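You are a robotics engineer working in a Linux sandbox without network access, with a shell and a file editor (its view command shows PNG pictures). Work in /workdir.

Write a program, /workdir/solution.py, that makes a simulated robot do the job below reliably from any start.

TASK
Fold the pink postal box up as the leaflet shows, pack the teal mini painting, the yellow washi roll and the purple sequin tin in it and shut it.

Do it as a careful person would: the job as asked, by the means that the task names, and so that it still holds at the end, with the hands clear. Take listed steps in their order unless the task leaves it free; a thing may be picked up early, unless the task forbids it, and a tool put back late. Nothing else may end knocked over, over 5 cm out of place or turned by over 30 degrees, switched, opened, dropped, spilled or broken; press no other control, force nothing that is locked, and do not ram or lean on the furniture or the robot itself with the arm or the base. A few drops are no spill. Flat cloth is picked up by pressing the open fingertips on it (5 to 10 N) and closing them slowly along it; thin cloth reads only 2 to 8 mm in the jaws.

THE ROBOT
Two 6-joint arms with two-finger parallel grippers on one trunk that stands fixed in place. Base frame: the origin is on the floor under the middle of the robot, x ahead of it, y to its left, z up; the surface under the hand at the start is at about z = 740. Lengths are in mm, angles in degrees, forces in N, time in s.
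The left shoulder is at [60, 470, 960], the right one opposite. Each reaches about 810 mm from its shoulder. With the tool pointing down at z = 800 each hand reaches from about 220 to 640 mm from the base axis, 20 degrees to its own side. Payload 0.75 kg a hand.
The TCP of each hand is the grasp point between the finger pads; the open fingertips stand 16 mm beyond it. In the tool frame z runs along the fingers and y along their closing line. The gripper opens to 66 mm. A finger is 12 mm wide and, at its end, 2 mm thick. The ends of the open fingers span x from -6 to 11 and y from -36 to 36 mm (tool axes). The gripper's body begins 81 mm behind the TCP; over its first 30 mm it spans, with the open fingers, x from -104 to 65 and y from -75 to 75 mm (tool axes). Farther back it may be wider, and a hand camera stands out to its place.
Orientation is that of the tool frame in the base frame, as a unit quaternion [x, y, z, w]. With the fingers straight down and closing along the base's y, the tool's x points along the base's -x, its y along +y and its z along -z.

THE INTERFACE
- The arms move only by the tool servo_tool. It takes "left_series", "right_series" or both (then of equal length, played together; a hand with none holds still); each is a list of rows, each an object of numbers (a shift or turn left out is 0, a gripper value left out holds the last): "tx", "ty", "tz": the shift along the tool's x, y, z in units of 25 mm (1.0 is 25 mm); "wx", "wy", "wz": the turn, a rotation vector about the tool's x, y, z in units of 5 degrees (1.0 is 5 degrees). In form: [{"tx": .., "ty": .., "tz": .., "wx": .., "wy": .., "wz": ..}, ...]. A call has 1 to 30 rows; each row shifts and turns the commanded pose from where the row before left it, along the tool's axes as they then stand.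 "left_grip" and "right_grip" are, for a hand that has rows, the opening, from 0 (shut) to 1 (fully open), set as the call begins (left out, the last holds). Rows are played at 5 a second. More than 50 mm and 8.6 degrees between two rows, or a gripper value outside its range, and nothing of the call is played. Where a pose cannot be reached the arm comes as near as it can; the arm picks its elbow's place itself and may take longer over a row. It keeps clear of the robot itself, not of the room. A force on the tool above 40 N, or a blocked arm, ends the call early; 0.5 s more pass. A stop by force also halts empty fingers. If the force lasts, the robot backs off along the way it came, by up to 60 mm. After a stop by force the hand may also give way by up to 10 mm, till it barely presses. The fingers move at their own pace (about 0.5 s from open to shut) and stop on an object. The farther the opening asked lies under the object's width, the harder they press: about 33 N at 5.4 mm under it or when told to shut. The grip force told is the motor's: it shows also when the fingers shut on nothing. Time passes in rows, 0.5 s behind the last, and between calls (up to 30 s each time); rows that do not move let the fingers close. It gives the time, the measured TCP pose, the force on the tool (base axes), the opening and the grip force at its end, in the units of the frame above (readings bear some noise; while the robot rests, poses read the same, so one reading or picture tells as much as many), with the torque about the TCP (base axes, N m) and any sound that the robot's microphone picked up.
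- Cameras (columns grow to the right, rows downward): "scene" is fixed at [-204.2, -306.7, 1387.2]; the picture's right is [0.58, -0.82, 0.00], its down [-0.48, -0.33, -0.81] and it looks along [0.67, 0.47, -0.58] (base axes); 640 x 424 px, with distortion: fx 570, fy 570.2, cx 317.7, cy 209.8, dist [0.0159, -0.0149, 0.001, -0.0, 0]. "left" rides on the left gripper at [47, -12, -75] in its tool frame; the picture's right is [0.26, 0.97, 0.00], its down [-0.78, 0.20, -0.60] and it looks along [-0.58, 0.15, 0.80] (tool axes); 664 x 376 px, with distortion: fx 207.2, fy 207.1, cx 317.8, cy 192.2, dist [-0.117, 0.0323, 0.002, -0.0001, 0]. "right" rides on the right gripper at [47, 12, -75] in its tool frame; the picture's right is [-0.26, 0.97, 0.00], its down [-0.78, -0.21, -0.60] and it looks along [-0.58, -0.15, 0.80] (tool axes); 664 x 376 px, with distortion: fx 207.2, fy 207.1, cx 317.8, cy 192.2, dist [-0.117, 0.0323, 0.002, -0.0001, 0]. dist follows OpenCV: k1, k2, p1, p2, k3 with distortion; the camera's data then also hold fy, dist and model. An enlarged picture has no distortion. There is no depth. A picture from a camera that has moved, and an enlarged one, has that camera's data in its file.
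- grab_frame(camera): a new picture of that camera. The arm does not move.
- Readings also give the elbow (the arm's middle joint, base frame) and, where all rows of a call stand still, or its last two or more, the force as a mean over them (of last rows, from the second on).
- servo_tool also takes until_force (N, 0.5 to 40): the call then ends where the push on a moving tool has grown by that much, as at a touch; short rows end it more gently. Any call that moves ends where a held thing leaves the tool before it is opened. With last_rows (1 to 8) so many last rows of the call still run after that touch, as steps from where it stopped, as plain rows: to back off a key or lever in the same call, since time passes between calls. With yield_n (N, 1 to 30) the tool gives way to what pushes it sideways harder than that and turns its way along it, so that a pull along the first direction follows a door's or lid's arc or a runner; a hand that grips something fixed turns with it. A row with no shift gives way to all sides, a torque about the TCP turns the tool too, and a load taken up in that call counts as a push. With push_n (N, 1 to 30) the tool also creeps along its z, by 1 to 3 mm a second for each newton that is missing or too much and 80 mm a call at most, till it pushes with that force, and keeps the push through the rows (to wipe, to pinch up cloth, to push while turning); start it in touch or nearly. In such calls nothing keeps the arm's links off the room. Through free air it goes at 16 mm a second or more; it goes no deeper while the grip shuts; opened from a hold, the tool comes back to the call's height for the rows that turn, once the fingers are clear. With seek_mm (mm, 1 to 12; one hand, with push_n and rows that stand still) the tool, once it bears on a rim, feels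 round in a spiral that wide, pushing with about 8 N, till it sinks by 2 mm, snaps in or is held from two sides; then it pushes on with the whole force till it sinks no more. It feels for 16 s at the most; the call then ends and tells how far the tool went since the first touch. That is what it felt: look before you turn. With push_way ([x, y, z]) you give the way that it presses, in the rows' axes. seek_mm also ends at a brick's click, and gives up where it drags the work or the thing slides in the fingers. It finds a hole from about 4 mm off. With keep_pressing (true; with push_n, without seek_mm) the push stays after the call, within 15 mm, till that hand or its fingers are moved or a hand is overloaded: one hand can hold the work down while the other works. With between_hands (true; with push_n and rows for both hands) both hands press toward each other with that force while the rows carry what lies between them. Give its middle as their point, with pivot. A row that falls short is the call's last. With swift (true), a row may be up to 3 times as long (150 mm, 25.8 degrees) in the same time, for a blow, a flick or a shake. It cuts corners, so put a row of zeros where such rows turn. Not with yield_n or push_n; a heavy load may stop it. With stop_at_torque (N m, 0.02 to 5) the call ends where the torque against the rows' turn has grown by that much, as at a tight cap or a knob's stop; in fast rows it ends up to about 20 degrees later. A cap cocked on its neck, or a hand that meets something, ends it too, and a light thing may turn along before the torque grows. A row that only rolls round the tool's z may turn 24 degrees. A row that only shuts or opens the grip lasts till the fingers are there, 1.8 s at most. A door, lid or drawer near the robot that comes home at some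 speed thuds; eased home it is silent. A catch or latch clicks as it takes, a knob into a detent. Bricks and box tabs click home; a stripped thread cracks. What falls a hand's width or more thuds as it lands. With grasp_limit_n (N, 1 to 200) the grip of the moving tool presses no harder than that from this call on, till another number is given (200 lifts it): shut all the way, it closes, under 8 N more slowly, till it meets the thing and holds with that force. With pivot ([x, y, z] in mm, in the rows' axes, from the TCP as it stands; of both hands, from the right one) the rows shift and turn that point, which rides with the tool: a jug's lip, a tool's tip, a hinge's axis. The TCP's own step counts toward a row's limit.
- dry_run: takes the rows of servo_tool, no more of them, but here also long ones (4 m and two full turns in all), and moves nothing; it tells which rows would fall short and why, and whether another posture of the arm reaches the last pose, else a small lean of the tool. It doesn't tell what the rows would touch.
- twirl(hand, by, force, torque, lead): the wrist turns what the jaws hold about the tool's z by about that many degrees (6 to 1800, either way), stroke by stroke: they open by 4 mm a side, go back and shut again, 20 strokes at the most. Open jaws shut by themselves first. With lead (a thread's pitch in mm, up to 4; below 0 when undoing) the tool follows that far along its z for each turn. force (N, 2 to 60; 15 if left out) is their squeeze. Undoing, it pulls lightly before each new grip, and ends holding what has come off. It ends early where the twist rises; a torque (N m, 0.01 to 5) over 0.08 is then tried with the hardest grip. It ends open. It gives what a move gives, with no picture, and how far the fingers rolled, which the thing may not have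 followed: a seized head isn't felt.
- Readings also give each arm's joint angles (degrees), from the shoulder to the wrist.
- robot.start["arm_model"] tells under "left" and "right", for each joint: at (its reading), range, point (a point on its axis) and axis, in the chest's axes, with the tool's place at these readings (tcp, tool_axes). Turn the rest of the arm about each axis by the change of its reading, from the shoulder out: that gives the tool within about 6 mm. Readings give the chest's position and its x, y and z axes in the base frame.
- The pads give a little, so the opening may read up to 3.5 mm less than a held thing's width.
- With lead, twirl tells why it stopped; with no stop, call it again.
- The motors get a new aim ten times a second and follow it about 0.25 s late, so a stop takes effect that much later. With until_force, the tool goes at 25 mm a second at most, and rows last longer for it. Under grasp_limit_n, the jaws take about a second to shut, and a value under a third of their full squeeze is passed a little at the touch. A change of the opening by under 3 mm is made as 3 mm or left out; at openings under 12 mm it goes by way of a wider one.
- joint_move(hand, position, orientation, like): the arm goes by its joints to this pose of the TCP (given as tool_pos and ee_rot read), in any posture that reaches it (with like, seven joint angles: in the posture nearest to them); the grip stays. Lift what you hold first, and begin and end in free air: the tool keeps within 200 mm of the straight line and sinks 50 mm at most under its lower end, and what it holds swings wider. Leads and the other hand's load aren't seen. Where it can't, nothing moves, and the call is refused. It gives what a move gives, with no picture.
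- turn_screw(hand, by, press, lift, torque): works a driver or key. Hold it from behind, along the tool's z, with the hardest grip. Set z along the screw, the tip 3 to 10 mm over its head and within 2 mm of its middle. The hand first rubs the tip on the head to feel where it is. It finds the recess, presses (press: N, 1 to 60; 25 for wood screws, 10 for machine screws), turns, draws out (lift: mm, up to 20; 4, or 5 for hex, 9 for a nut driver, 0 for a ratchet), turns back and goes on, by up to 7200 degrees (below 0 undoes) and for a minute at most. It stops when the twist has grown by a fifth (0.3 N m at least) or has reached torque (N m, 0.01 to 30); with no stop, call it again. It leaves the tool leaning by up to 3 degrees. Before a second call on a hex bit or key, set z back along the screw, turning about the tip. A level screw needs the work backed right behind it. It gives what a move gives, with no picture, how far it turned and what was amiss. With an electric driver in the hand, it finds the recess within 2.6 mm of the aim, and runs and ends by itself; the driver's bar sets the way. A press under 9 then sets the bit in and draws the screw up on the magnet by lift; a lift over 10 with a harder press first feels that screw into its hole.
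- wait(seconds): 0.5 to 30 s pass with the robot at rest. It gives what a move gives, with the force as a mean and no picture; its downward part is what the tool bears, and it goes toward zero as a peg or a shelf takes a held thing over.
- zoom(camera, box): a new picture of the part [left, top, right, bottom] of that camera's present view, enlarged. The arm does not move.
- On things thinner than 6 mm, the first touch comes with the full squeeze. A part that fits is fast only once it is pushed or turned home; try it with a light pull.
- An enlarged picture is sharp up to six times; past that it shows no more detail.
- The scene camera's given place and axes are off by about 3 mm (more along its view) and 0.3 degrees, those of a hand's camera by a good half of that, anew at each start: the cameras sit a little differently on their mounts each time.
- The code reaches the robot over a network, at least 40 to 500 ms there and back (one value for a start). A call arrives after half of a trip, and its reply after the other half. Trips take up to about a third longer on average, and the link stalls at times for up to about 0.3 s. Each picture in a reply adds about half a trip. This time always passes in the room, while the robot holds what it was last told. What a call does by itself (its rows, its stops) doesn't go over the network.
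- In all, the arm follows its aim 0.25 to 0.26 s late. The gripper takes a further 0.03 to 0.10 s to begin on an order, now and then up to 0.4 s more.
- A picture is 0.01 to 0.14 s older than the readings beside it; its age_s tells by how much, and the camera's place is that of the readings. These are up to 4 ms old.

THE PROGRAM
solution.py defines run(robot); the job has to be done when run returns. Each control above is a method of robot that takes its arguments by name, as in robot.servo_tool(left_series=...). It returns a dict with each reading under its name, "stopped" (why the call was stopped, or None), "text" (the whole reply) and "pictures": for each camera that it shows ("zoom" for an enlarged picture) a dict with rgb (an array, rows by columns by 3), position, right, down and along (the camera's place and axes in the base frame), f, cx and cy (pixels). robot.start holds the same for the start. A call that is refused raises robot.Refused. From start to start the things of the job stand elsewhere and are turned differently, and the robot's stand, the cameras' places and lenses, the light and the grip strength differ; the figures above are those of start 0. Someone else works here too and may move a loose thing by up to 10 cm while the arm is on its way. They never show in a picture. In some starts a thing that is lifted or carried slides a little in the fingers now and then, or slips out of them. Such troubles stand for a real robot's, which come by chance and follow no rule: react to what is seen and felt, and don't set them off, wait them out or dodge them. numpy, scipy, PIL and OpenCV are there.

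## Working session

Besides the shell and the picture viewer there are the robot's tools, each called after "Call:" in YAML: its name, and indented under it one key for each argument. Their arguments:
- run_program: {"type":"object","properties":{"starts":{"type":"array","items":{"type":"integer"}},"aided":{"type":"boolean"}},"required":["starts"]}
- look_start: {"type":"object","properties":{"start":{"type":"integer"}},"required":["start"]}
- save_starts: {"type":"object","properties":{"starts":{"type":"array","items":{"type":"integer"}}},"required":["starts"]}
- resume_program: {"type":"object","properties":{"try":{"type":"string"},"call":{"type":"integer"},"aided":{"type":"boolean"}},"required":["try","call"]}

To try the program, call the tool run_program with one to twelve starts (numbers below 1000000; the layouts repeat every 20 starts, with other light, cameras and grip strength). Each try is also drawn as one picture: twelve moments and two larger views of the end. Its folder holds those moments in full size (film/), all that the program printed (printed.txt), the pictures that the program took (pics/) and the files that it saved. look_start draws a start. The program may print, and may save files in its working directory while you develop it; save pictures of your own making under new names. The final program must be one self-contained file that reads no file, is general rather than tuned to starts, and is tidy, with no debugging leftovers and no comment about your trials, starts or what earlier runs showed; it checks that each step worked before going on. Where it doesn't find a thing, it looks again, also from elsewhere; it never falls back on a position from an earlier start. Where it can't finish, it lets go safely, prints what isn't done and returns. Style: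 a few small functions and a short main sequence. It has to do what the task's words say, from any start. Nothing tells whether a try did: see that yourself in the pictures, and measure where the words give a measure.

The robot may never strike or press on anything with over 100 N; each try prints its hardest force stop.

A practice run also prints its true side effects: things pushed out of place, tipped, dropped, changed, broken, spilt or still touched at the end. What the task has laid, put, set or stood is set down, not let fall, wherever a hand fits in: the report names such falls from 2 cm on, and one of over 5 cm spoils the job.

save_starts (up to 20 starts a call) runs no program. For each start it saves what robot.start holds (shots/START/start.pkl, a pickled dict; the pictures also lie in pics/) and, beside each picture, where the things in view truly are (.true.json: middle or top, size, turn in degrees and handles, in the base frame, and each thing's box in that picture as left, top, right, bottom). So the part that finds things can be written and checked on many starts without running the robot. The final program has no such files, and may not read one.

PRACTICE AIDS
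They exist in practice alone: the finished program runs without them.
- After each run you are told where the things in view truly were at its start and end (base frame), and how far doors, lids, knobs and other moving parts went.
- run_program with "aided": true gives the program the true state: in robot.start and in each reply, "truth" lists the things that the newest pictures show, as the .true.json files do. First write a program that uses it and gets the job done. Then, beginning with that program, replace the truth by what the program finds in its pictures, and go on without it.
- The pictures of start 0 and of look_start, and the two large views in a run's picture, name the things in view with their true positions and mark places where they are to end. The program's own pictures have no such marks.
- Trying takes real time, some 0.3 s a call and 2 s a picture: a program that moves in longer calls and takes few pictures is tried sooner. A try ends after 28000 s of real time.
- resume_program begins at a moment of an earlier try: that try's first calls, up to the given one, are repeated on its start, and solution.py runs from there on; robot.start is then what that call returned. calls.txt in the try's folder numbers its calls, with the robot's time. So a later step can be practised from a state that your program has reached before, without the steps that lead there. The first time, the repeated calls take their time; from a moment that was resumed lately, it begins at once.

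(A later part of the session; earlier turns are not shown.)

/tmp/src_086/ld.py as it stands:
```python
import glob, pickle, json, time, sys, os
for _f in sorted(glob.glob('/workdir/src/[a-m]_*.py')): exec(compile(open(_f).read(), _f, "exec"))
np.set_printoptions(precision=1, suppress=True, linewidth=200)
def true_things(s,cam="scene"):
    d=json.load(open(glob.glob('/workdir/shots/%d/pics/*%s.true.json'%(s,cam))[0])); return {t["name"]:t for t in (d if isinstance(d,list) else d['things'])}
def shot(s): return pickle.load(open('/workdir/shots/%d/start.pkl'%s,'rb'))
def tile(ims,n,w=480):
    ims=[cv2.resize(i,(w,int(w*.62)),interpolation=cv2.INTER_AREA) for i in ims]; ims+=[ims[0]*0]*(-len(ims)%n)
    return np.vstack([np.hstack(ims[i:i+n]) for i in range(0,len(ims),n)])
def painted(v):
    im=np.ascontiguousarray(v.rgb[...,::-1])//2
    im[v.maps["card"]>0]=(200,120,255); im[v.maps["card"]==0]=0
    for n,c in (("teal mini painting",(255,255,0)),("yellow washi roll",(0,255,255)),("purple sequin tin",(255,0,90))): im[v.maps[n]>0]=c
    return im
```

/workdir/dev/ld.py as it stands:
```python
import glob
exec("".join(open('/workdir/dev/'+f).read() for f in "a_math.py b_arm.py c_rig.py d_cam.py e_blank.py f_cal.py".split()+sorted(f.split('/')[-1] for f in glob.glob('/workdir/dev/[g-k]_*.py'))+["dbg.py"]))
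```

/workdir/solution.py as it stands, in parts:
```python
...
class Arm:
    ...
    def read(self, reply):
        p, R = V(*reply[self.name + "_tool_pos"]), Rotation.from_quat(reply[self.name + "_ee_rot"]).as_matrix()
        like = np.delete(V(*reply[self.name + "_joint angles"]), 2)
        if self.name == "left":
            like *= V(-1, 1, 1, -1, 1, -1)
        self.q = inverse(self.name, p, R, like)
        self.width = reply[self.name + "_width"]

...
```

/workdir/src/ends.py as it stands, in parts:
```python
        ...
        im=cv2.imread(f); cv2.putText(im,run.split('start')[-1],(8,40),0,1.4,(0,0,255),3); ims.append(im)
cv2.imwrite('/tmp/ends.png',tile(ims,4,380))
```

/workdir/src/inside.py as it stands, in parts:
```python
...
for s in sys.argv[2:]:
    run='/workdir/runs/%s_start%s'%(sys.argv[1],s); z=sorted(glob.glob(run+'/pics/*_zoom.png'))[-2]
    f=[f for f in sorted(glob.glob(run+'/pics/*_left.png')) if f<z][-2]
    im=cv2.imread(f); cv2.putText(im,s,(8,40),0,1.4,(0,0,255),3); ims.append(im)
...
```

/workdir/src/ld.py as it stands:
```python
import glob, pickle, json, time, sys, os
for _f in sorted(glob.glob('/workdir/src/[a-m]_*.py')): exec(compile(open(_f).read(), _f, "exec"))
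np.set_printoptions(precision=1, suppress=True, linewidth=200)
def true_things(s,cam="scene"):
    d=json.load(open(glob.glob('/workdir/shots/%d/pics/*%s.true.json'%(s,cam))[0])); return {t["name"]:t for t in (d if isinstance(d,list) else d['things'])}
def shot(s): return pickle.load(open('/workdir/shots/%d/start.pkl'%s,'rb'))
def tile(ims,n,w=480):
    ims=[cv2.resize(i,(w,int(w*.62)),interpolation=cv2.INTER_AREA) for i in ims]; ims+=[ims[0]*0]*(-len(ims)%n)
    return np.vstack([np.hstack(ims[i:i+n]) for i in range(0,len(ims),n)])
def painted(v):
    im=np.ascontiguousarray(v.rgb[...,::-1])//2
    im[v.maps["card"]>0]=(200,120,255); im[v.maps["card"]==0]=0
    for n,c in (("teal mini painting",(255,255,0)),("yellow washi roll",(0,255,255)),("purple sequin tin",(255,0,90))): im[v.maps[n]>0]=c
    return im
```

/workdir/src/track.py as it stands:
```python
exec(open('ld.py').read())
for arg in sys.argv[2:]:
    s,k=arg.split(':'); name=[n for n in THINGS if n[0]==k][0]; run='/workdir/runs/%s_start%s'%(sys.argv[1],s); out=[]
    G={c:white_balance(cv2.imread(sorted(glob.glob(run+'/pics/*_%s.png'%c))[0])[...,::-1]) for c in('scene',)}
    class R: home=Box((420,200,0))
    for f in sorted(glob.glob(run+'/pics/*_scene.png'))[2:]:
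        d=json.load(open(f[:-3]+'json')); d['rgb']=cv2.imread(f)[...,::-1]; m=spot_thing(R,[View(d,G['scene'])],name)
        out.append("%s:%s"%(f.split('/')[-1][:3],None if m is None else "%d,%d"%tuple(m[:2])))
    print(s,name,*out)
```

View /tmp/in.png

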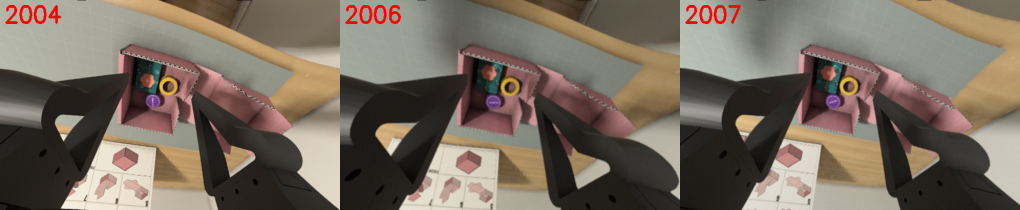

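Call:
run_program:
  starts: [2010,2011,2012,2013,2014,2015,2016,2017,2018,2019]

```text
start 2010: the program ran to its end; ended at 1184 s after 488 calls; force stops 0; side effects: none; picture: runs/105_start2010/film.png
truly, at the start (base frame, mm): pink postal box middle [358.0, 238.0, 749.0], turned 2.0 degrees; teal mini painting middle [402.0, -25.0, 756.0], turned -95.0 degrees; pink postal box inside top [358.0, 240.0, 751.0], turned 2.0 degrees; yellow washi roll middle [353.0, -100.0, 756.0], turned 103.0 degrees; purple sequin tin middle [428.0, -186.0, 752.0], turned 37.0 degrees; pink postal box inner wall middle [363.0, 60.0, 749.0], turned to 0.0 degrees (shut 90.0, open 0.0); pink postal box front wall middle [361.0, 136.0, 749.0], turned to -0.0 degrees (shut 90.0, open 0.0); pink postal box wall top middle [362.0, 98.0, 749.0], turned to 0.0 degrees (shut 90.0, open 0.0); pink postal box left front ear middle [254.0, 142.0, 749.0], turned to -0.0 degrees (shut 90.0, open 0.0); pink postal box left side middle [251.0, 235.0, 749.0], turned to -0.0 degrees (shut 90.0, open 0.0); parcel project board middle [342.0, 244.0, 744.0], turned -88.0 degrees; pink postal box right front ear middle [467.0, 148.0, 749.0], turned to -0.0 degrees (shut 90.0, open 0.0); pink postal box right side middle [464.0, 241.0, 749.0], turned to -0.0 degrees (shut 90.0, open 0.0); pink postal box left back ear middle [249.0, 328.0, 749.0], turned to 0.0 degrees (shut 90.0, open 0.0); pink postal box back wall middle [355.0, 340.0, 749.0], turned to -0.0 degrees (shut 90.0, open 0.0); pink postal box right back ear middle [461.0, 334.0, 749.0], turned to 0.0 degrees (shut 90.0, open 0.0)
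truly, at the end (base frame, mm): pink postal box middle [366.0, 214.0, 750.0], turned 0.0 degrees; teal mini painting middle [342.0, 193.0, 759.0], turned -90.0 degrees; pink postal box back wall middle [366.0, 281.0, 785.0], turned to 88.2 degrees (shut 90.0, open 0.0); pink postal box lid middle [366.0, 221.0, 819.0], turned to 91.8 degrees (shut 90.0, open 0.0); pink postal box left lid wing middle [299.0, 218.0, 795.0], turned to 90.7 degrees (shut 90.0, open 0.0); pink postal box left side middle [294.0, 214.0, 785.0], turned to 89.8 degrees (shut 90.0, open 0.0); parcel project board middle [343.0, 244.0, 744.0], turned -88.0 degrees; pink postal box right lid wing middle [432.0, 218.0, 795.0], turned to 91.3 degrees (shut 90.0, open 0.0); folded teal t-shirt middle [521.0, -559.0, 770.0], turned -89.0 degrees; pink postal box right side middle [438.0, 214.0, 785.0], turned to 89.9 degrees (shut 90.0, open 0.0); pink postal box wall top middle [366.0, 150.0, 819.0], turned to 94.7 degrees (shut 90.0, open 0.0)
truly, parts that move: pink postal box inner wall turns from 90 (shut) to 0 (open) degrees: 0 at the start, 0 to 110.4 on the way, 84.7 at the end; pink postal box front wall turns from 90 (shut) to 0 (open) degrees: -0 at the start, -1.1 to 90.4 on the way, 89.6 at the end; pink postal box wall top turns from 90 (shut) to 0 (open) degrees: 0 at the start, -0.1 to 97.7 on the way, 94.7 at the end; pink postal box left front ear turns from 90 (shut) to 0 (open) degrees: -0 at the start, -25.7 to 157.4 on the way, 89.6 at the end; pink postal box left side turns from 90 (shut) to 0 (open) degrees: -0 at the start, -0 to 147.4 on the way, 89.8 at the end; pink postal box right front ear turns from 90 (shut) to 0 (open) degrees: -0 at the start, -22.1 to 157.8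 on the way, 89.6 at the end; pink postal box right side turns from 90 (shut) to 0 (open) degrees: -0 at the start, -0 to 146.1 on the way, 89.9 at the end; pink postal box left back ear turns from 90 (shut) to 0 (open) degrees: 0 at the start, -25.9 to 159 on the way, 90 at the end
The box is folded, packed and shut.

start 2011: the program ran to its end; ended at 1180 s after 513 calls; force stops 0; side effects: none; picture: runs/105_start2011/film.png
truly, at the start (base frame, mm): pink postal box middle [357.0, 182.0, 749.0], turned 0.0 degrees; teal mini painting middle [474.0, -97.0, 756.0], turned -101.0 degrees; pink postal box inside top [357.0, 184.0, 751.0], turned 0.0 degrees; yellow washi roll middle [274.0, -185.0, 756.0], turned 154.0 degrees; purple sequin tin middle [427.0, -181.0, 756.0], turned 17.0 degrees; parcel project board middle [342.0, 189.0, 744.0], turned -90.0 degrees; pink postal box back wall middle [357.0, 284.0, 749.0], turned to -0.0 degrees (shut 90.0, open 0.0); pink postal box right side middle [464.0, 182.0, 749.0], turned to -0.0 degrees (shut 90.0, open 0.0); pink postal box front wall middle [357.0, 80.0, 749.0], turned to -0.0 degrees (shut 90.0, open 0.0); pink postal box right back ear middle [464.0, 275.0, 749.0], turned to 0.0 degrees (shut 90.0, open 0.0); pink postal box left side middle [250.0, 182.0, 749.0], turned to -0.0 degrees (shut 90.0, open 0.0); pink postal box right front ear middle [463.0, 89.0, 749.0], turned to -0.0 degrees (shut 90.0, open 0.0); pink postal box left back ear middle [251.0, 275.0, 749.0], turned to 0.0 degrees (shut 90.0, open 0.0); pink postal box wall top middle [357.0, 42.0, 749.0], turned to 0.0 degrees (shut 90.0, open 0.0); pink postal box left front ear middle [250.0, 89.0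, 749.0], turned to -0.0 degrees (shut 90.0, open 0.0); pink postal box lid middle [357.0, 380.0, 749.0], turned to -0.0 degrees (shut 90.0, open 0.0)
truly, at the end (base frame, mm): pink postal box middle [363.0, 228.0, 749.0], turned 0.0 degrees; yellow washi roll middle [351.0, 257.0, 759.0], turned 110.0 degrees; pink postal box back wall middle [363.0, 295.0, 785.0], turned to 88.2 degrees (shut 90.0, open 0.0); pink postal box lid middle [363.0, 235.0, 820.0], turned to 91.2 degrees (shut 90.0, open 0.0); pink postal box left lid wing middle [296.0, 232.0, 795.0], turned to 90.9 degrees (shut 90.0, open 0.0); pink postal box left side middle [291.0, 228.0, 785.0], turned to 89.9 degrees (shut 90.0, open 0.0); pink postal box right lid wing middle [429.0, 231.0, 795.0], turned to 91.0 degrees (shut 90.0, open 0.0); pink postal box wall top middle [362.0, 164.0, 820.0], turned to 81.9 degrees (shut 90.0, open 0.0); pink postal box right side middle [434.0, 227.0, 785.0], turned to 89.5 degrees (shut 90.0, open 0.0)
truly, parts that move: pink postal box back wall turns from 90 (shut) to 0 (open) degrees: -0 at the start, -3.3 to 90.5 on the way, 88.2 at the end; pink postal box right side turns from 90 (shut) to 0 (open) degrees: -0 at the start, -0.3 to 146.8 on the way, 89.5 at the end; pink postal box front wall turns from 90 (shut) to 0 (open) degrees: -0 at the start, -1.2 to 90.4 on the way, 89.7 at the end; pink postal box right back ear turns from 90 (shut) to 0 (open) degrees: 0 at the start, -24.1 to 159.4 on the way, 90 at the end; pink postal box left side turns from 90 (shut) to 0 (open) degrees: -0 at the start, -0 to 148.5 on the way, 89.9 at the end; pink postal box right front ear turns from 90 (shut) to 0 (open) degrees: -0 at the start, -23.9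 to 157.9 on the way, 89.6 at the end; pink postal box left back ear turns from 90 (shut) to 0 (open) degrees: 0 at the start, -28 to 158 on the way, 90.1 at the end; pink postal box wall top turns from 90 (shut) to 0 (open) degrees: 0 at the start, -0.1 to 96.9 on the way, 81.9 at the end
pack teal mini painting: stopped in row 8 (right hand): the held thing left the tool; the commanded pose is now the measured one
The box is folded, packed and shut.

start 2012: the program ran to its end; ended at 1313 s after 498 calls; force stops 0; side effects: none; picture: runs/105_start2012/film.png
truly, at the start (base frame, mm): pink postal box middle [413.0, 68.0, 749.0], turned -1.0 degrees; teal mini painting middle [472.0, -270.0, 756.0], turned -38.0 degrees; pink postal box inside top [413.0, 69.0, 751.0], turned -1.0 degrees; yellow washi roll middle [556.0, -235.0, 756.0], turned -40.0 degrees; purple sequin tin middle [323.0, -183.0, 756.0], turned -18.0 degrees; pink postal box left front ear middle [305.0, -24.0, 749.0], turned to -0.0 degrees (shut 90.0, open 0.0); pink postal box left side middle [306.0, 69.0, 749.0], turned to -0.0 degrees (shut 90.0, open 0.0); pink postal box front wall middle [412.0, -34.0, 749.0], turned to -0.0 degrees (shut 90.0, open 0.0); parcel project board middle [398.0, 75.0, 744.0], turned -91.0 degrees; pink postal box left back ear middle [307.0, 162.0, 749.0], turned to 0.0 degrees (shut 90.0, open 0.0); pink postal box wall top middle [411.0, -72.0, 749.0], turned to 0.0 degrees (shut 90.0, open 0.0); pink postal box inner wall middle [411.0, -110.0, 749.0], turned to 0.0 degrees (shut 90.0, open 0.0); pink postal box back wall middle [414.0, 170.0, 749.0], turned to -0.0 degrees (shut 90.0, open 0.0); pink postal box right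 front ear middle [518.0, -26.0, 749.0], turned to -0.0 degrees (shut 90.0, open 0.0); pink postal box right side middle [520.0, 67.0, 749.0], turned to -0.0 degrees (shut 90.0, open 0.0); pink postal box left lid wing middle [323.0, 270.0, 749.0], turned to 0.0 degrees (shut 90.0, open 0.0)
truly, at the end (base frame, mm): pink postal box middle [402.0, 163.0, 749.0], turned 0.0 degrees; pink postal box left back ear middle [360.0, 226.0, 784.0], turned to 90.0 degrees (shut 90.0, open 0.0); pink postal box back wall middle [402.0, 230.0, 785.0], turned to 88.2 degrees (shut 90.0, open 0.0); pink postal box lid middle [402.0, 170.0, 819.0], turned to 92.2 degrees (shut 90.0, open 0.0); pink postal box right back ear middle [444.0, 226.0, 785.0], turned to 89.6 degrees (shut 90.0, open 0.0); pink postal box left lid wing middle [335.0, 167.0, 794.0], turned to 90.9 degrees (shut 90.0, open 0.0); pink postal box left side middle [330.0, 163.0, 785.0], turned to 90.3 degrees (shut 90.0, open 0.0)
truly, parts that move: pink postal box left front ear turns from 90 (shut) to 0 (open) degrees: -0 at the start, -27.8 to 157.5 on the way, 89.6 at the end; pink postal box left side turns from 90 (shut) to 0 (open) degrees: -0 at the start, -0.1 to 148.4 on the way, 90.3 at the end; pink postal box front wall turns from 90 (shut) to 0 (open) degrees: -0 at the start, -1.2 to 90.4 on the way, 89.7 at the end; pink postal box left back ear turns from 90 (shut) to 0 (open) degrees: 0 at the start, -27.8 to 157.8 on the way, 90 at the end; pink postal box wall top turns from 90 (shut) to 0 (open) degrees: 0 at the start, -0.1 to 98.2 on the way, 81.7 at the end; pink postal box inner wall turns from 90 (shut) to 0 (open) degrees: 0 at the start, 0 to 109.8 on the way, 97.6 at the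 end; pink postal box back wall turns from 90 (shut) to 0 (open) degrees: -0 at the start, -3.1 to 90.5 on the way, 88.2 at the end; pink postal box right front ear turns from 90 (shut) to 0 (open) degrees: -0 at the start, -24.2 to 158 on the way, 89.6 at the end
The box is folded, packed and shut.

start 2013: the program ran to its end; ended at 1117 s after 487 calls; force stops 0; side effects: none; picture: runs/105_start2013/film.png
truly, at the start (base frame, mm): pink postal box middle [404.0, 235.0, 749.0], turned 1.0 degrees; teal mini painting middle [315.0, -33.0, 756.0], turned -24.0 degrees; pink postal box inside top [404.0, 236.0, 751.0], turned 1.0 degrees; yellow washi roll middle [510.0, 61.0, 756.0], turned 2.0 degrees; purple sequin tin middle [458.0, -110.0, 756.0], turned 47.0 degrees; pink postal box inner wall middle [406.0, 57.0, 749.0], turned to 0.0 degrees (shut 90.0, open 0.0); pink postal box back wall middle [403.0, 337.0, 749.0], turned to -0.0 degrees (shut 90.0, open 0.0); parcel project board middle [389.0, 241.0, 744.0], turned -89.0 degrees; pink postal box wall top middle [406.0, 95.0, 749.0], turned to 0.0 degrees (shut 90.0, open 0.0); pink postal box left back ear middle [297.0, 326.0, 749.0], turned to 0.0 degrees (shut 90.0, open 0.0); pink postal box right back ear middle [510.0, 329.0, 749.0], turned to 0.0 degrees (shut 90.0, open 0.0); pink postal box left side middle [297.0, 234.0, 749.0], turned to -0.0 degrees (shut 90.0, open 0.0); pink postal box right side middle [511.0, 236.0, 749.0], turned to -0.0 degrees (shut 90.0, open 0.0); pink postal box lid middle [402.0, 433.0, 749.0], turned to -0.0 degrees (shut 90.0, open 0.0); pink postal box front wall middle [405.0, 133.0, 749.0], turned to -0.0 degrees (shut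 90.0, open 0.0); pink postal box left front ear middle [299.0, 141.0, 749.0], turned to -0.0 degrees (shut 90.0, open 0.0)
truly, at the end (base frame, mm): pink postal box middle [402.0, 222.0, 749.0], turned 0.0 degrees; teal mini painting middle [382.0, 202.0, 759.0], turned -88.0 degrees; folded teal t-shirt middle [571.0, -609.0, 770.0], turned -89.0 degrees; folded teal t-shirt middle [577.0, -603.0, 750.0], turned -91.0 degrees; pink postal box back wall middle [402.0, 290.0, 785.0], turned to 88.2 degrees (shut 90.0, open 0.0); pink postal box lid middle [402.0, 229.0, 820.0], turned to 91.3 degrees (shut 90.0, open 0.0); pink postal box left lid wing middle [336.0, 226.0, 795.0], turned to 91.3 degrees (shut 90.0, open 0.0); pink postal box left side middle [331.0, 222.0, 785.0], turned to 90.5 degrees (shut 90.0, open 0.0); pink postal box right lid wing middle [469.0, 226.0, 795.0], turned to 91.4 degrees (shut 90.0, open 0.0); parcel project board middle [389.0, 241.0, 744.0], turned -89.0 degrees
truly, parts that move: pink postal box inner wall turns from 90 (shut) to 0 (open) degrees: 0 at the start, 0 to 110.2 on the way, 97.1 at the end; pink postal box back wall turns from 90 (shut) to 0 (open) degrees: -0 at the start, -3.4 to 90.4 on the way, 88.2 at the end; pink postal box wall top turns from 90 (shut) to 0 (open) degrees: 0 at the start, -0.1 to 97.1 on the way, 82.3 at the end; pink postal box left back ear turns from 90 (shut) to 0 (open) degrees: 0 at the start, -27 to 158.1 on the way, 90.4 at the end; pink postal box right back ear turns from 90 (shut) to 0 (open) degrees: 0 at the start, -26.5 to 160.4 on the way, 90 at the end; pink postal box left side turns from 90 (shut) to 0 (open) degrees: -0 at the start, -0 to 147.7 on the way, 90.5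 at the end; pink postal box right side turns from 90 (shut) to 0 (open) degrees: -0 at the start, -0 to 147.6 on the way, 89.5 at the end; pink postal box lid turns from 90 (shut) to 0 (open) degrees: -0 at the start, -2.4 to 91.3 on the way, 91.3 at the end
The box is folded, packed and shut.

start 2014: the program ran to its end; ended at 1250 s after 492 calls; force stops 0; side effects: none; picture: runs/105_start2014/film.png
truly, at the start (base frame, mm): pink postal box middle [399.0, 179.0, 749.0], turned 0.0 degrees; teal mini painting middle [409.0, -229.0, 756.0], turned 132.0 degrees; pink postal box inside top [399.0, 180.0, 751.0], turned 0.0 degrees; yellow washi roll middle [499.0, -200.0, 756.0], turned 83.0 degrees; purple sequin tin middle [562.0, -122.0, 753.0], turned -13.0 degrees; pink postal box left side middle [292.0, 179.0, 749.0], turned to -0.0 degrees (shut 90.0, open 0.0); pink postal box left front ear middle [292.0, 87.0, 749.0], turned to -0.0 degrees (shut 90.0, open 0.0); parcel project board middle [384.0, 185.0, 744.0], turned -90.0 degrees; pink postal box front wall middle [398.0, 77.0, 749.0], turned to -0.0 degrees (shut 90.0, open 0.0); pink postal box wall top middle [398.0, 39.0, 749.0], turned to 0.0 degrees (shut 90.0, open 0.0); pink postal box left back ear middle [293.0, 272.0, 749.0], turned to 0.0 degrees (shut 90.0, open 0.0); pink postal box back wall middle [400.0, 280.0, 749.0], turned to -0.0 degrees (shut 90.0, open 0.0); pink postal box inner wall middle [398.0, 1.0, 749.0], turned to 0.0 degrees (shut 90.0, open 0.0); pink postal box right side middle [506.0, 178.0, 749.0], turned to -0.0 degrees (shut 90.0, open 0.0); pink postal box right front ear middle [505.0, 85.0, 749.0], turned to -0.0 degrees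 (shut 90.0, open 0.0); pink postal box right back ear middle [506.0, 271.0, 749.0], turned to 0.0 degrees (shut 90.0, open 0.0)
truly, at the end (base frame, mm): pink postal box middle [392.0, 212.0, 749.0], turned 0.0 degrees; pink postal box back wall middle [392.0, 279.0, 785.0], turned to 88.3 degrees (shut 90.0, open 0.0); pink postal box lid middle [392.0, 219.0, 817.0], turned to 93.5 degrees (shut 90.0, open 0.0); pink postal box left lid wing middle [326.0, 217.0, 793.0], turned to 91.6 degrees (shut 90.0, open 0.0); pink postal box left side middle [320.0, 212.0, 785.0], turned to 89.9 degrees (shut 90.0, open 0.0); pink postal box right lid wing middle [458.0, 216.0, 793.0], turned to 91.9 degrees (shut 90.0, open 0.0)
truly, parts that move: pink postal box left side turns from 90 (shut) to 0 (open) degrees: -0 at the start, -0 to 148 on the way, 89.9 at the end; pink postal box left front ear turns from 90 (shut) to 0 (open) degrees: -0 at the start, -27.5 to 157.2 on the way, 89.6 at the end; pink postal box front wall turns from 90 (shut) to 0 (open) degrees: -0 at the start, -2.7 to 90.4 on the way, 89.7 at the end; pink postal box wall top turns from 90 (shut) to 0 (open) degrees: 0 at the start, -0.1 to 96.9 on the way, 82.4 at the end; pink postal box left back ear turns from 90 (shut) to 0 (open) degrees: 0 at the start, -27.8 to 157.8 on the way, 89.9 at the end; pink postal box back wall turns from 90 (shut) to 0 (open) degrees: -0 at the start, -2.8 to 90.4 on the way, 88.3 at the end; pink postal box inner wall turns from 90 (shut) to 0 (open) degrees: 0 at the start, 0 to 110.2 on the way, 96.9 at the end; pink postal box right side turns from 90 (shut) to 0 (open) degrees: -0 at the start, -0 to 147 on the way, 89.7 at the end
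The box is folded, packed and shut.

start 2015: the program ran to its end; ended at 1130 s after 493 calls; force stops 0; side effects: none; picture: runs/105_start2015/film.png
truly, at the start (base frame, mm): pink postal box middle [420.0, 93.0, 749.0], turned 0.0 degrees; teal mini painting middle [433.0, -330.0, 754.0], turned 26.0 degrees; pink postal box inside top [420.0, 95.0, 751.0], turned 0.0 degrees; yellow washi roll middle [451.0, -193.0, 756.0], turned -12.0 degrees; purple sequin tin middle [344.0, -188.0, 756.0], turned -44.0 degrees; pink postal box left front ear middle [314.0, 1.0, 749.0], turned to -0.0 degrees (shut 90.0, open 0.0); pink postal box left side middle [313.0, 93.0, 749.0], turned to -0.0 degrees (shut 90.0, open 0.0); pink postal box front wall middle [420.0, -9.0, 749.0], turned to -0.0 degrees (shut 90.0, open 0.0); parcel project board middle [405.0, 100.0, 744.0], turned -90.0 degrees; pink postal box wall top middle [420.0, -47.0, 749.0], turned to 0.0 degrees (shut 90.0, open 0.0); pink postal box inner wall middle [420.0, -85.0, 749.0], turned to 0.0 degrees (shut 90.0, open 0.0); pink postal box left back ear middle [314.0, 186.0, 749.0], turned to 0.0 degrees (shut 90.0, open 0.0); pink postal box back wall middle [420.0, 195.0, 749.0], turned to -0.0 degrees (shut 90.0, open 0.0); pink postal box right front ear middle [526.0, 1.0, 749.0], turned to -0.0 degrees (shut 90.0, open 0.0); pink postal box right side middle [527.0, 93.0, 749.0], turned to -0.0 degrees (shut 90.0, open 0.0); pink postal box right back ear middle [526.0, 186.0, 749.0], turned to 0.0 degrees (shut 90.0, open 0.0)
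truly, at the end (base frame, mm): pink postal box middle [408.0, 182.0, 750.0], turned -1.0 degrees; teal mini painting middle [388.0, 162.0, 759.0], turned 94.0 degrees; pink postal box back wall middle [409.0, 250.0, 785.0], turned to 88.3 degrees (shut 90.0, open 0.0); folded teal t-shirt middle [571.0, -709.0, 770.0], turned -89.0 degrees; pink postal box lid middle [408.0, 189.0, 819.0], turned to 92.3 degrees (shut 90.0, open 0.0); folded teal t-shirt middle [576.0, -704.0, 750.0], turned -91.0 degrees; pink postal box left lid wing middle [342.0, 187.0, 794.0], turned to 91.4 degrees (shut 90.0, open 0.0); pink postal box left side middle [337.0, 183.0, 785.0], turned to 90.1 degrees (shut 90.0, open 0.0)
truly, parts that move: pink postal box left front ear turns from 90 (shut) to 0 (open) degrees: -0 at the start, -29.6 to 157.5 on the way, 89.6 at the end; pink postal box left side turns from 90 (shut) to 0 (open) degrees: -0 at the start, -0 to 148.9 on the way, 90.1 at the end; pink postal box front wall turns from 90 (shut) to 0 (open) degrees: -0 at the start, -0.7 to 90.4 on the way, 89.6 at the end; pink postal box wall top turns from 90 (shut) to 0 (open) degrees: 0 at the start, -0.1 to 98 on the way, 94.8 at the end; pink postal box inner wall turns from 90 (shut) to 0 (open) degrees: 0 at the start, -0.1 to 110.4 on the way, 84.5 at the end; pink postal box left back ear turns from 90 (shut) to 0 (open) degrees: 0 at the start, -29.9 to 158.6 on the way, 90.3 at the end; pink postal box back wall turns from 90 (shut) to 0 (open) degrees: -0 at the start, -3.1 to 90.5 on the way, 88.3 at the end; pink postal box right front ear turns from 90 (shut) to 0 (open) degrees: -0 at the start, -21.9 to 158.3 on the way, 89.6 at the end
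The box is folded, packed and shut.

start 2016: the program ran to its end; ended at 1106 s after 480 calls; force stops 0; side effects: none; picture: runs/105_start2016/film.png
truly, at the start (base frame, mm): pink postal box middle [406.0, 261.0, 749.0], turned 0.0 degrees; teal mini painting middle [527.0, -29.0, 756.0], turned -43.0 degrees; pink postal box inside top [406.0, 262.0, 751.0], turned 0.0 degrees; yellow washi roll middle [310.0, 74.0, 756.0], turned -155.0 degrees; purple sequin tin middle [384.0, -133.0, 756.0], turned 171.0 degrees; pink postal box left side middle [299.0, 262.0, 749.0], turned to -0.0 degrees (shut 90.0, open 0.0); parcel project board middle [391.0, 268.0, 744.0], turned -90.0 degrees; pink postal box left front ear middle [299.0, 169.0, 749.0], turned to -0.0 degrees (shut 90.0, open 0.0); pink postal box front wall middle [405.0, 159.0, 749.0], turned to -0.0 degrees (shut 90.0, open 0.0); pink postal box left back ear middle [300.0, 354.0, 749.0], turned to 0.0 degrees (shut 90.0, open 0.0); pink postal box wall top middle [405.0, 121.0, 749.0], turned to 0.0 degrees (shut 90.0, open 0.0); pink postal box back wall middle [407.0, 363.0, 749.0], turned to -0.0 degrees (shut 90.0, open 0.0); pink postal box inner wall middle [405.0, 83.0, 749.0], turned to 0.0 degrees (shut 90.0, open 0.0); pink postal box right side middle [513.0, 260.0, 749.0], turned to -0.0 degrees (shut 90.0, open 0.0); pink postal box right front ear middle [512.0, 167.0, 749.0], turned to -0.0 degrees (shut 90.0, open 0.0); pink postal box right back ear middle [513.0, 353.0, 749.0], turned to 0.0 degrees (shut 90.0, open 0.0)
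truly, at the end (base frame, mm): pink postal box middle [395.0, 215.0, 749.0], turned 0.0 degrees; folded teal t-shirt middle [571.0, -559.0, 770.0], turned -89.0 degrees; pink postal box left back ear middle [354.0, 278.0, 784.0], turned to 90.2 degrees (shut 90.0, open 0.0); folded teal t-shirt middle [576.0, -554.0, 750.0], turned -91.0 degrees; pink postal box back wall middle [396.0, 282.0, 785.0], turned to 88.3 degrees (shut 90.0, open 0.0); pink postal box lid middle [395.0, 222.0, 818.0], turned to 93.5 degrees (shut 90.0, open 0.0); pink postal box left lid wing middle [329.0, 220.0, 793.0], turned to 90.7 degrees (shut 90.0, open 0.0); pink postal box right back ear middle [438.0, 278.0, 785.0], turned to 90.1 degrees (shut 90.0, open 0.0); pink postal box left side middle [324.0, 215.0, 785.0], turned to 90.2 degrees (shut 90.0, open 0.0); parcel project board middle [391.0, 267.0, 744.0], turned -90.0 degrees; pink postal box right lid wing middle [462.0, 219.0, 793.0], turned to 91.1 degrees (shut 90.0, open 0.0)
truly, parts that move: pink postal box left side turns from 90 (shut) to 0 (open) degrees: -0 at the start, -0 to 148.8 on the way, 90.2 at the end; pink postal box left front ear turns from 90 (shut) to 0 (open) degrees: -0 at the start, -28.9 to 157.3 on the way, 89.6 at the end; pink postal box front wall turns from 90 (shut) to 0 (open) degrees: -0 at the start, -2.3 to 90.4 on the way, 89.7 at the end; pink postal box left back ear turns from 90 (shut) to 0 (open) degrees: 0 at the start, -29.2 to 158 on the way, 90.2 at the end; pink postal box wall top turns from 90 (shut) to 0 (open) degrees: 0 at the start, -0.1 to 96.5 on the way, 81.6 at the end; pink postal box back wall turns from 90 (shut) to 0 (open) degrees: -0 at the start, -1.6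 to 90.5 on the way, 88.3 at the end; pink postal box inner wall turns from 90 (shut) to 0 (open) degrees: 0 at the start, 0 to 110.2 on the way, 97.8 at the end; pink postal box right side turns from 90 (shut) to 0 (open) degrees: -0 at the start, -0 to 147.7 on the way, 89.7 at the end
The box is folded, packed and shut.

start 2017: the program ran to its end; ended at 1269 s after 489 calls; force stops 0; side effects: none; picture: runs/105_start2017/film.png
truly, at the start (base frame, mm): pink postal box middle [350.0, 184.0, 749.0], turned 0.0 degrees; teal mini painting middle [435.0, -219.0, 756.0], turned -100.0 degrees; pink postal box inside top [350.0, 185.0, 751.0], turned 0.0 degrees; yellow washi roll middle [511.0, -120.0, 753.0], turned -16.0 degrees; purple sequin tin middle [309.0, -106.0, 756.0], turned -25.0 degrees; pink postal box left front ear middle [243.0, 92.0, 749.0], turned to -0.0 degrees (shut 90.0, open 0.0); pink postal box front wall middle [349.0, 82.0, 749.0], turned to -0.0 degrees (shut 90.0, open 0.0); pink postal box left side middle [243.0, 185.0, 749.0], turned to -0.0 degrees (shut 90.0, open 0.0); pink postal box wall top middle [349.0, 43.0, 749.0], turned to 0.0 degrees (shut 90.0, open 0.0); pink postal box inner wall middle [348.0, 6.0, 749.0], turned to 0.0 degrees (shut 90.0, open 0.0); parcel project board middle [335.0, 190.0, 744.0], turned -90.0 degrees; pink postal box left back ear middle [244.0, 277.0, 749.0], turned to 0.0 degrees (shut 90.0, open 0.0); pink postal box right front ear middle [456.0, 90.0, 749.0], turned to -0.0 degrees (shut 90.0, open 0.0); pink postal box right side middle [457.0, 183.0, 749.0], turned to -0.0 degrees (shut 90.0, open 0.0); pink postal box back wall middle [351.0, 285.0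, 749.0], turned to -0.0 degrees (shut 90.0, open 0.0); pink postal box right back ear middle [457.0, 276.0, 749.0], turned to 0.0 degrees (shut 90.0, open 0.0)
truly, at the end (base frame, mm): pink postal box middle [361.0, 222.0, 749.0], turned 1.0 degrees; pink postal box inside top [361.0, 224.0, 751.0], turned 1.0 degrees; yellow washi roll middle [349.0, 250.0, 759.0], turned -77.0 degrees; pink postal box back wall middle [361.0, 290.0, 785.0], turned to 88.2 degrees (shut 90.0, open 0.0); pink postal box lid middle [361.0, 229.0, 820.0], turned to 91.6 degrees (shut 90.0, open 0.0); pink postal box left lid wing middle [295.0, 225.0, 795.0], turned to 91.3 degrees (shut 90.0, open 0.0); pink postal box left side middle [290.0, 221.0, 785.0], turned to 90.3 degrees (shut 90.0, open 0.0); pink postal box right lid wing middle [427.0, 226.0, 795.0], turned to 91.6 degrees (shut 90.0, open 0.0); pink postal box wall top middle [362.0, 158.0, 820.0], turned to 80.7 degrees (shut 90.0, open 0.0); pink postal box right side middle [433.0, 223.0, 785.0], turned to 89.5 degrees (shut 90.0, open 0.0)
truly, parts that move: pink postal box left front ear turns from 90 (shut) to 0 (open) degrees: -0 at the start, -30.4 to 157.3 on the way, 89.6 at the end; pink postal box front wall turns from 90 (shut) to 0 (open) degrees: -0 at the start, -1.3 to 90.4 on the way, 89.7 at the end; pink postal box left side turns from 90 (shut) to 0 (open) degrees: -0 at the start, -0 to 149.2 on the way, 90.3 at the end; pink postal box wall top turns from 90 (shut) to 0 (open) degrees: 0 at the start, -0.1 to 97.6 on the way, 80.7 at the end; pink postal box inner wall turns from 90 (shut) to 0 (open) degrees: 0 at the start, 0 to 110.4 on the way, 98.6 at the end; pink postal box left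 back ear turns from 90 (shut) to 0 (open) degrees: 0 at the start, -30.8 to 157.8 on the way, 90.1 at the end; pink postal box right front ear turns from 90 (shut) to 0 (open) degrees: -0 at the start, -26.1 to 157.6 on the way, 89.6 at the end; pink postal box right side turns from 90 (shut) to 0 (open) degrees: -0 at the start, -0 to 147.5 on the way, 89.5 at the end
The box is folded, packed and shut.

start 2018: the program ran to its end; ended at 1545 s after 529 calls; force stops 0; side effects: none; picture: runs/105_start2018/film.png
truly, at the start (base frame, mm): pink postal box middle [453.0, 237.0, 749.0], turned 1.0 degrees; teal mini painting middle [413.0, -121.0, 756.0], turned 126.0 degrees; pink postal box inside top [453.0, 239.0, 751.0], turned 1.0 degrees; yellow washi roll middle [563.0, -103.0, 756.0], turned 164.0 degrees; purple sequin tin middle [362.0, -36.0, 756.0], turned -64.0 degrees; pink postal box left front ear middle [347.0, 143.0, 749.0], turned to -0.0 degrees (shut 90.0, open 0.0); pink postal box left side middle [346.0, 236.0, 749.0], turned to -0.0 degrees (shut 90.0, open 0.0); pink postal box inner wall middle [455.0, 59.0, 749.0], turned to 0.0 degrees (shut 90.0, open 0.0); pink postal box wall top middle [454.0, 97.0, 749.0], turned to 0.0 degrees (shut 90.0, open 0.0); pink postal box front wall middle [454.0, 135.0, 749.0], turned to -0.0 degrees (shut 90.0, open 0.0); parcel project board middle [438.0, 244.0, 744.0], turned -89.0 degrees; pink postal box left back ear middle [346.0, 329.0, 749.0], turned to 0.0 degrees (shut 90.0, open 0.0); pink postal box back wall middle [452.0, 339.0, 749.0], turned to -0.0 degrees (shut 90.0, open 0.0); pink postal box right front ear middle [560.0, 146.0, 749.0], turned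 to -0.0 degrees (shut 90.0, open 0.0); pink postal box right side middle [560.0, 238.0, 749.0], turned to -0.0 degrees (shut 90.0, open 0.0); pink postal box left lid wing middle [359.0, 438.0, 749.0], turned to 0.0 degrees (shut 90.0, open 0.0)
truly, at the end (base frame, mm): pink postal box middle [396.0, 207.0, 749.0], turned 0.0 degrees; pink postal box left lid wing middle [330.0, 212.0, 792.0], turned to 91.3 degrees (shut 90.0, open 0.0); pink postal box left side middle [325.0, 207.0, 785.0], turned to 90.4 degrees (shut 90.0, open 0.0); pink postal box left back ear middle [355.0, 270.0, 784.0], turned to 90.0 degrees (shut 90.0, open 0.0); pink postal box lid middle [396.0, 214.0, 817.0], turned to 93.6 degrees (shut 90.0, open 0.0); pink postal box back wall middle [396.0, 275.0, 785.0], turned to 88.3 degrees (shut 90.0, open 0.0); pink postal box wall top middle [396.0, 144.0, 819.0], turned to 94.7 degrees (shut 90.0, open 0.0); pink postal box lid flap middle [396.0, 152.0, 785.0], turned to 86.3 degrees (shut 90.0, open 0.0); pink postal box inner wall middle [396.0, 147.0, 784.0], turned to 84.7 degrees (shut 90.0, open 0.0); pink postal box front wall middle [396.0, 140.0, 785.0], turned to 89.6 degrees (shut 90.0, open 0.0); pink postal box right lid wing middle [463.0, 212.0, 793.0], turned to 91.8 degrees (shut 90.0, open 0.0)
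truly, parts that move: pink postal box left front ear turns from 90 (shut) to 0 (open) degrees: -0 at the start, -25.7 to 156.8 on the way, 89.6 at the end; pink postal box left side turns from 90 (shut) to 0 (open) degrees: -0 at the start, -0 to 147.4 on the way, 90.4 at the end; pink postal box inner wall turns from 90 (shut) to 0 (open) degrees: 0 at the start, 0 to 110.2 on the way, 84.7 at the end; pink postal box wall top turns from 90 (shut) to 0 (open) degrees: 0 at the start, -0.1 to 97.3 on the way, 94.7 at the end; pink postal box front wall turns from 90 (shut) to 0 (open) degrees: -0 at the start, -1.4 to 90.4 on the way, 89.6 at the end; pink postal box left back ear turns from 90 (shut) to 0 (open) degrees: 0 at the start, -26 to 157.5 on the way, 90 at the end; pink postal box back wall turns from 90 (shut) to 0 (open) degrees: -0 at the start, -2.5 to 89.4 on the way, 88.3 at the end; pink postal box right front ear turns from 90 (shut) to 0 (open) degrees: -0 at the start, -24 to 158.2 on the way, 89.6 at the end
The box is folded, packed and shut.

start 2019: the program ran to its end; ended at 1134 s after 474 calls; force stops 0; side effects: none; picture: runs/105_start2019/film.png
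truly, at the start (base frame, mm): pink postal box middle [370.0, 293.0, 749.0], turned 0.0 degrees; teal mini painting middle [474.0, -48.0, 756.0], turned -106.0 degrees; pink postal box inside top [370.0, 295.0, 751.0], turned 0.0 degrees; yellow washi roll middle [512.0, 37.0, 756.0], turned 109.0 degrees; purple sequin tin middle [481.0, 103.0, 756.0], turned -151.0 degrees; pink postal box right back ear middle [476.0, 386.0, 749.0], turned to 0.0 degrees (shut 90.0, open 0.0); pink postal box back wall middle [370.0, 395.0, 749.0], turned to -0.0 degrees (shut 90.0, open 0.0); pink postal box right side middle [477.0, 293.0, 749.0], turned to -0.0 degrees (shut 90.0, open 0.0); pink postal box right lid wing middle [462.0, 495.0, 749.0], turned to 0.0 degrees (shut 90.0, open 0.0); pink postal box lid middle [370.0, 492.0, 749.0], turned to -0.0 degrees (shut 90.0, open 0.0); parcel project board middle [355.0, 300.0, 744.0], turned -90.0 degrees; pink postal box inner wall middle [370.0, 115.0, 749.0], turned to 0.0 degrees (shut 90.0, open 0.0); pink postal box left back ear middle [264.0, 386.0, 749.0], turned to 0.0 degrees (shut 90.0, open 0.0); pink postal box right front ear middle [476.0, 201.0, 749.0], turned to -0.0 degrees (shut 90.0, open 0.0); pink postal box left lid wing middle [278.0, 495.0, 749.0], turned to 0.0 degrees (shut 90.0, open 0.0); pink postal box left side middle [263.0, 293.0, 749.0], turned to -0.0 degrees (shut 90.0, open 0.0)
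truly, at the end (base frame, mm): pink postal box middle [369.0, 227.0, 749.0], turned 0.0 degrees; teal mini painting middle [345.0, 205.0, 759.0], turned -90.0 degrees; pink postal box back wall middle [370.0, 294.0, 785.0], turned to 88.2 degrees (shut 90.0, open 0.0); pink postal box lid middle [370.0, 234.0, 819.0], turned to 92.2 degrees (shut 90.0, open 0.0); pink postal box left lid wing middle [303.0, 231.0, 794.0], turned to 91.3 degrees (shut 90.0, open 0.0); pink postal box left side middle [298.0, 227.0, 785.0], turned to 90.2 degrees (shut 90.0, open 0.0); parcel project board middle [355.0, 300.0, 744.0], turned -90.0 degrees; folded teal t-shirt middle [521.0, -509.0, 770.0], turned -89.0 degrees; pink postal box right lid wing middle [436.0, 231.0, 794.0], turned to 91.0 degrees (shut 90.0, open 0.0); pink postal box wall top middle [369.0, 163.0, 820.0], turned to 81.8 degrees (shut 90.0, open 0.0); folded teal t-shirt middle [526.0, -504.0, 750.0], turned -91.0 degrees; pink postal box right side middle [441.0, 226.0, 785.0], turned to 89.8 degrees (shut 90.0, open 0.0)
truly, parts that move: pink postal box right back ear turns from 90 (shut) to 0 (open) degrees: 0 at the start, -24.4 to 159.8 on the way, 90.1 at the end; pink postal box back wall turns from 90 (shut) to 0 (open) degrees: -0 at the start, -1.4 to 90.4 on the way, 88.2 at the end; pink postal box right side turns from 90 (shut) to 0 (open) degrees: -0 at the start, -0 to 146.9 on the way, 89.8 at the end; pink postal box right lid wing turns from 90 (shut) to 0 (open) degrees: 0 at the start, -0.3 to 155.8 on the way, 91 at the end; pink postal box lid turns from 90 (shut) to 0 (open) degrees: -0 at the start, -1.1 to 92.2 on the way, 92.2 at the end; pink postal box inner wall turns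 from 90 (shut) to 0 (open) degrees: 0 at the start, 0 to 110.1 on the way, 97.6 at the end; pink postal box left back ear turns from 90 (shut) to 0 (open) degrees: 0 at the start, -27.8 to 158.7 on the way, 90.3 at the end; pink postal box right front ear turns from 90 (shut) to 0 (open) degrees: -0 at the start, -24.2 to 157.9 on the way, 89.6 at the end
The box is folded, packed and shut.
```

```bash
cd /workdir/src && python3 - <<'E'
exec(open('ld.py').read())
ims=[]
for run in sorted(glob.glob('/workdir/runs/105_*')):
    z=sorted(glob.glob(run+'/pics/*_zoom.png'))
    f=[f for f in sorted(glob.glob(run+'/pics/*_left.png')) if f<z[-2]][-2]
    for im in (np.ascontiguousarray(cv2.imread(f)[60:300,110:500]),cv2.imread(z[-1])):
        im=cv2.resize(im,(390,240)); cv2.putText(im,run.split('start')[-1],(8,28),0,0.9,(0,0,255),2); ims.append(im)
cv2.imwrite('/tmp/ends.png',tile(ims,4,300))
E
python3 track.py 105 2011:t; cmp ../solution.py ../solution_104.py && cmp ../solution.py ../runs/105_start2019/solution.py && echo "solution.py is the tested file"
```

```text
2011 teal mini painting 004:451,-103 247:451,-103 412:451,-103 434:382,-67 448:283,-13 469:None 483:None 502:None 516:None
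solution.py is the tested file
```

View /tmp/ends.png

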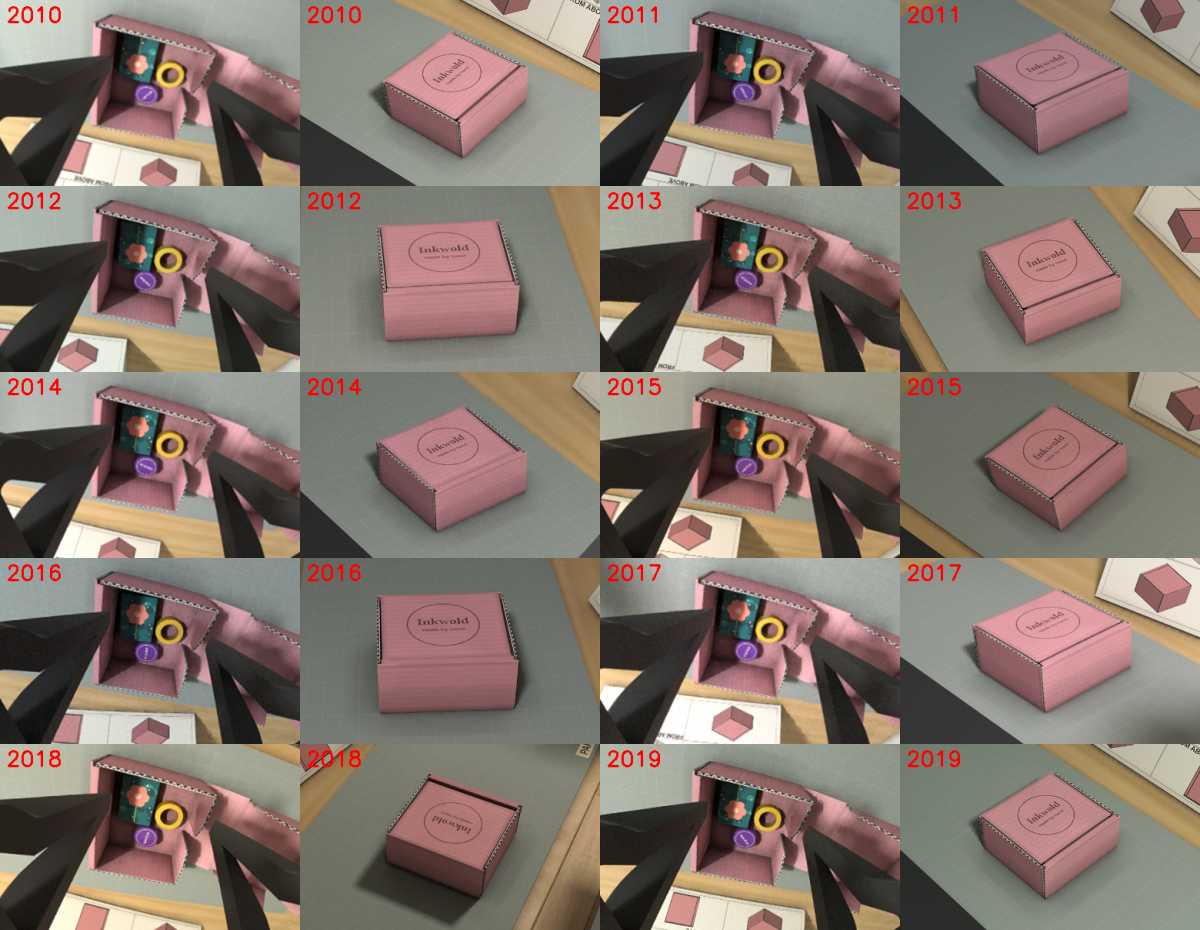

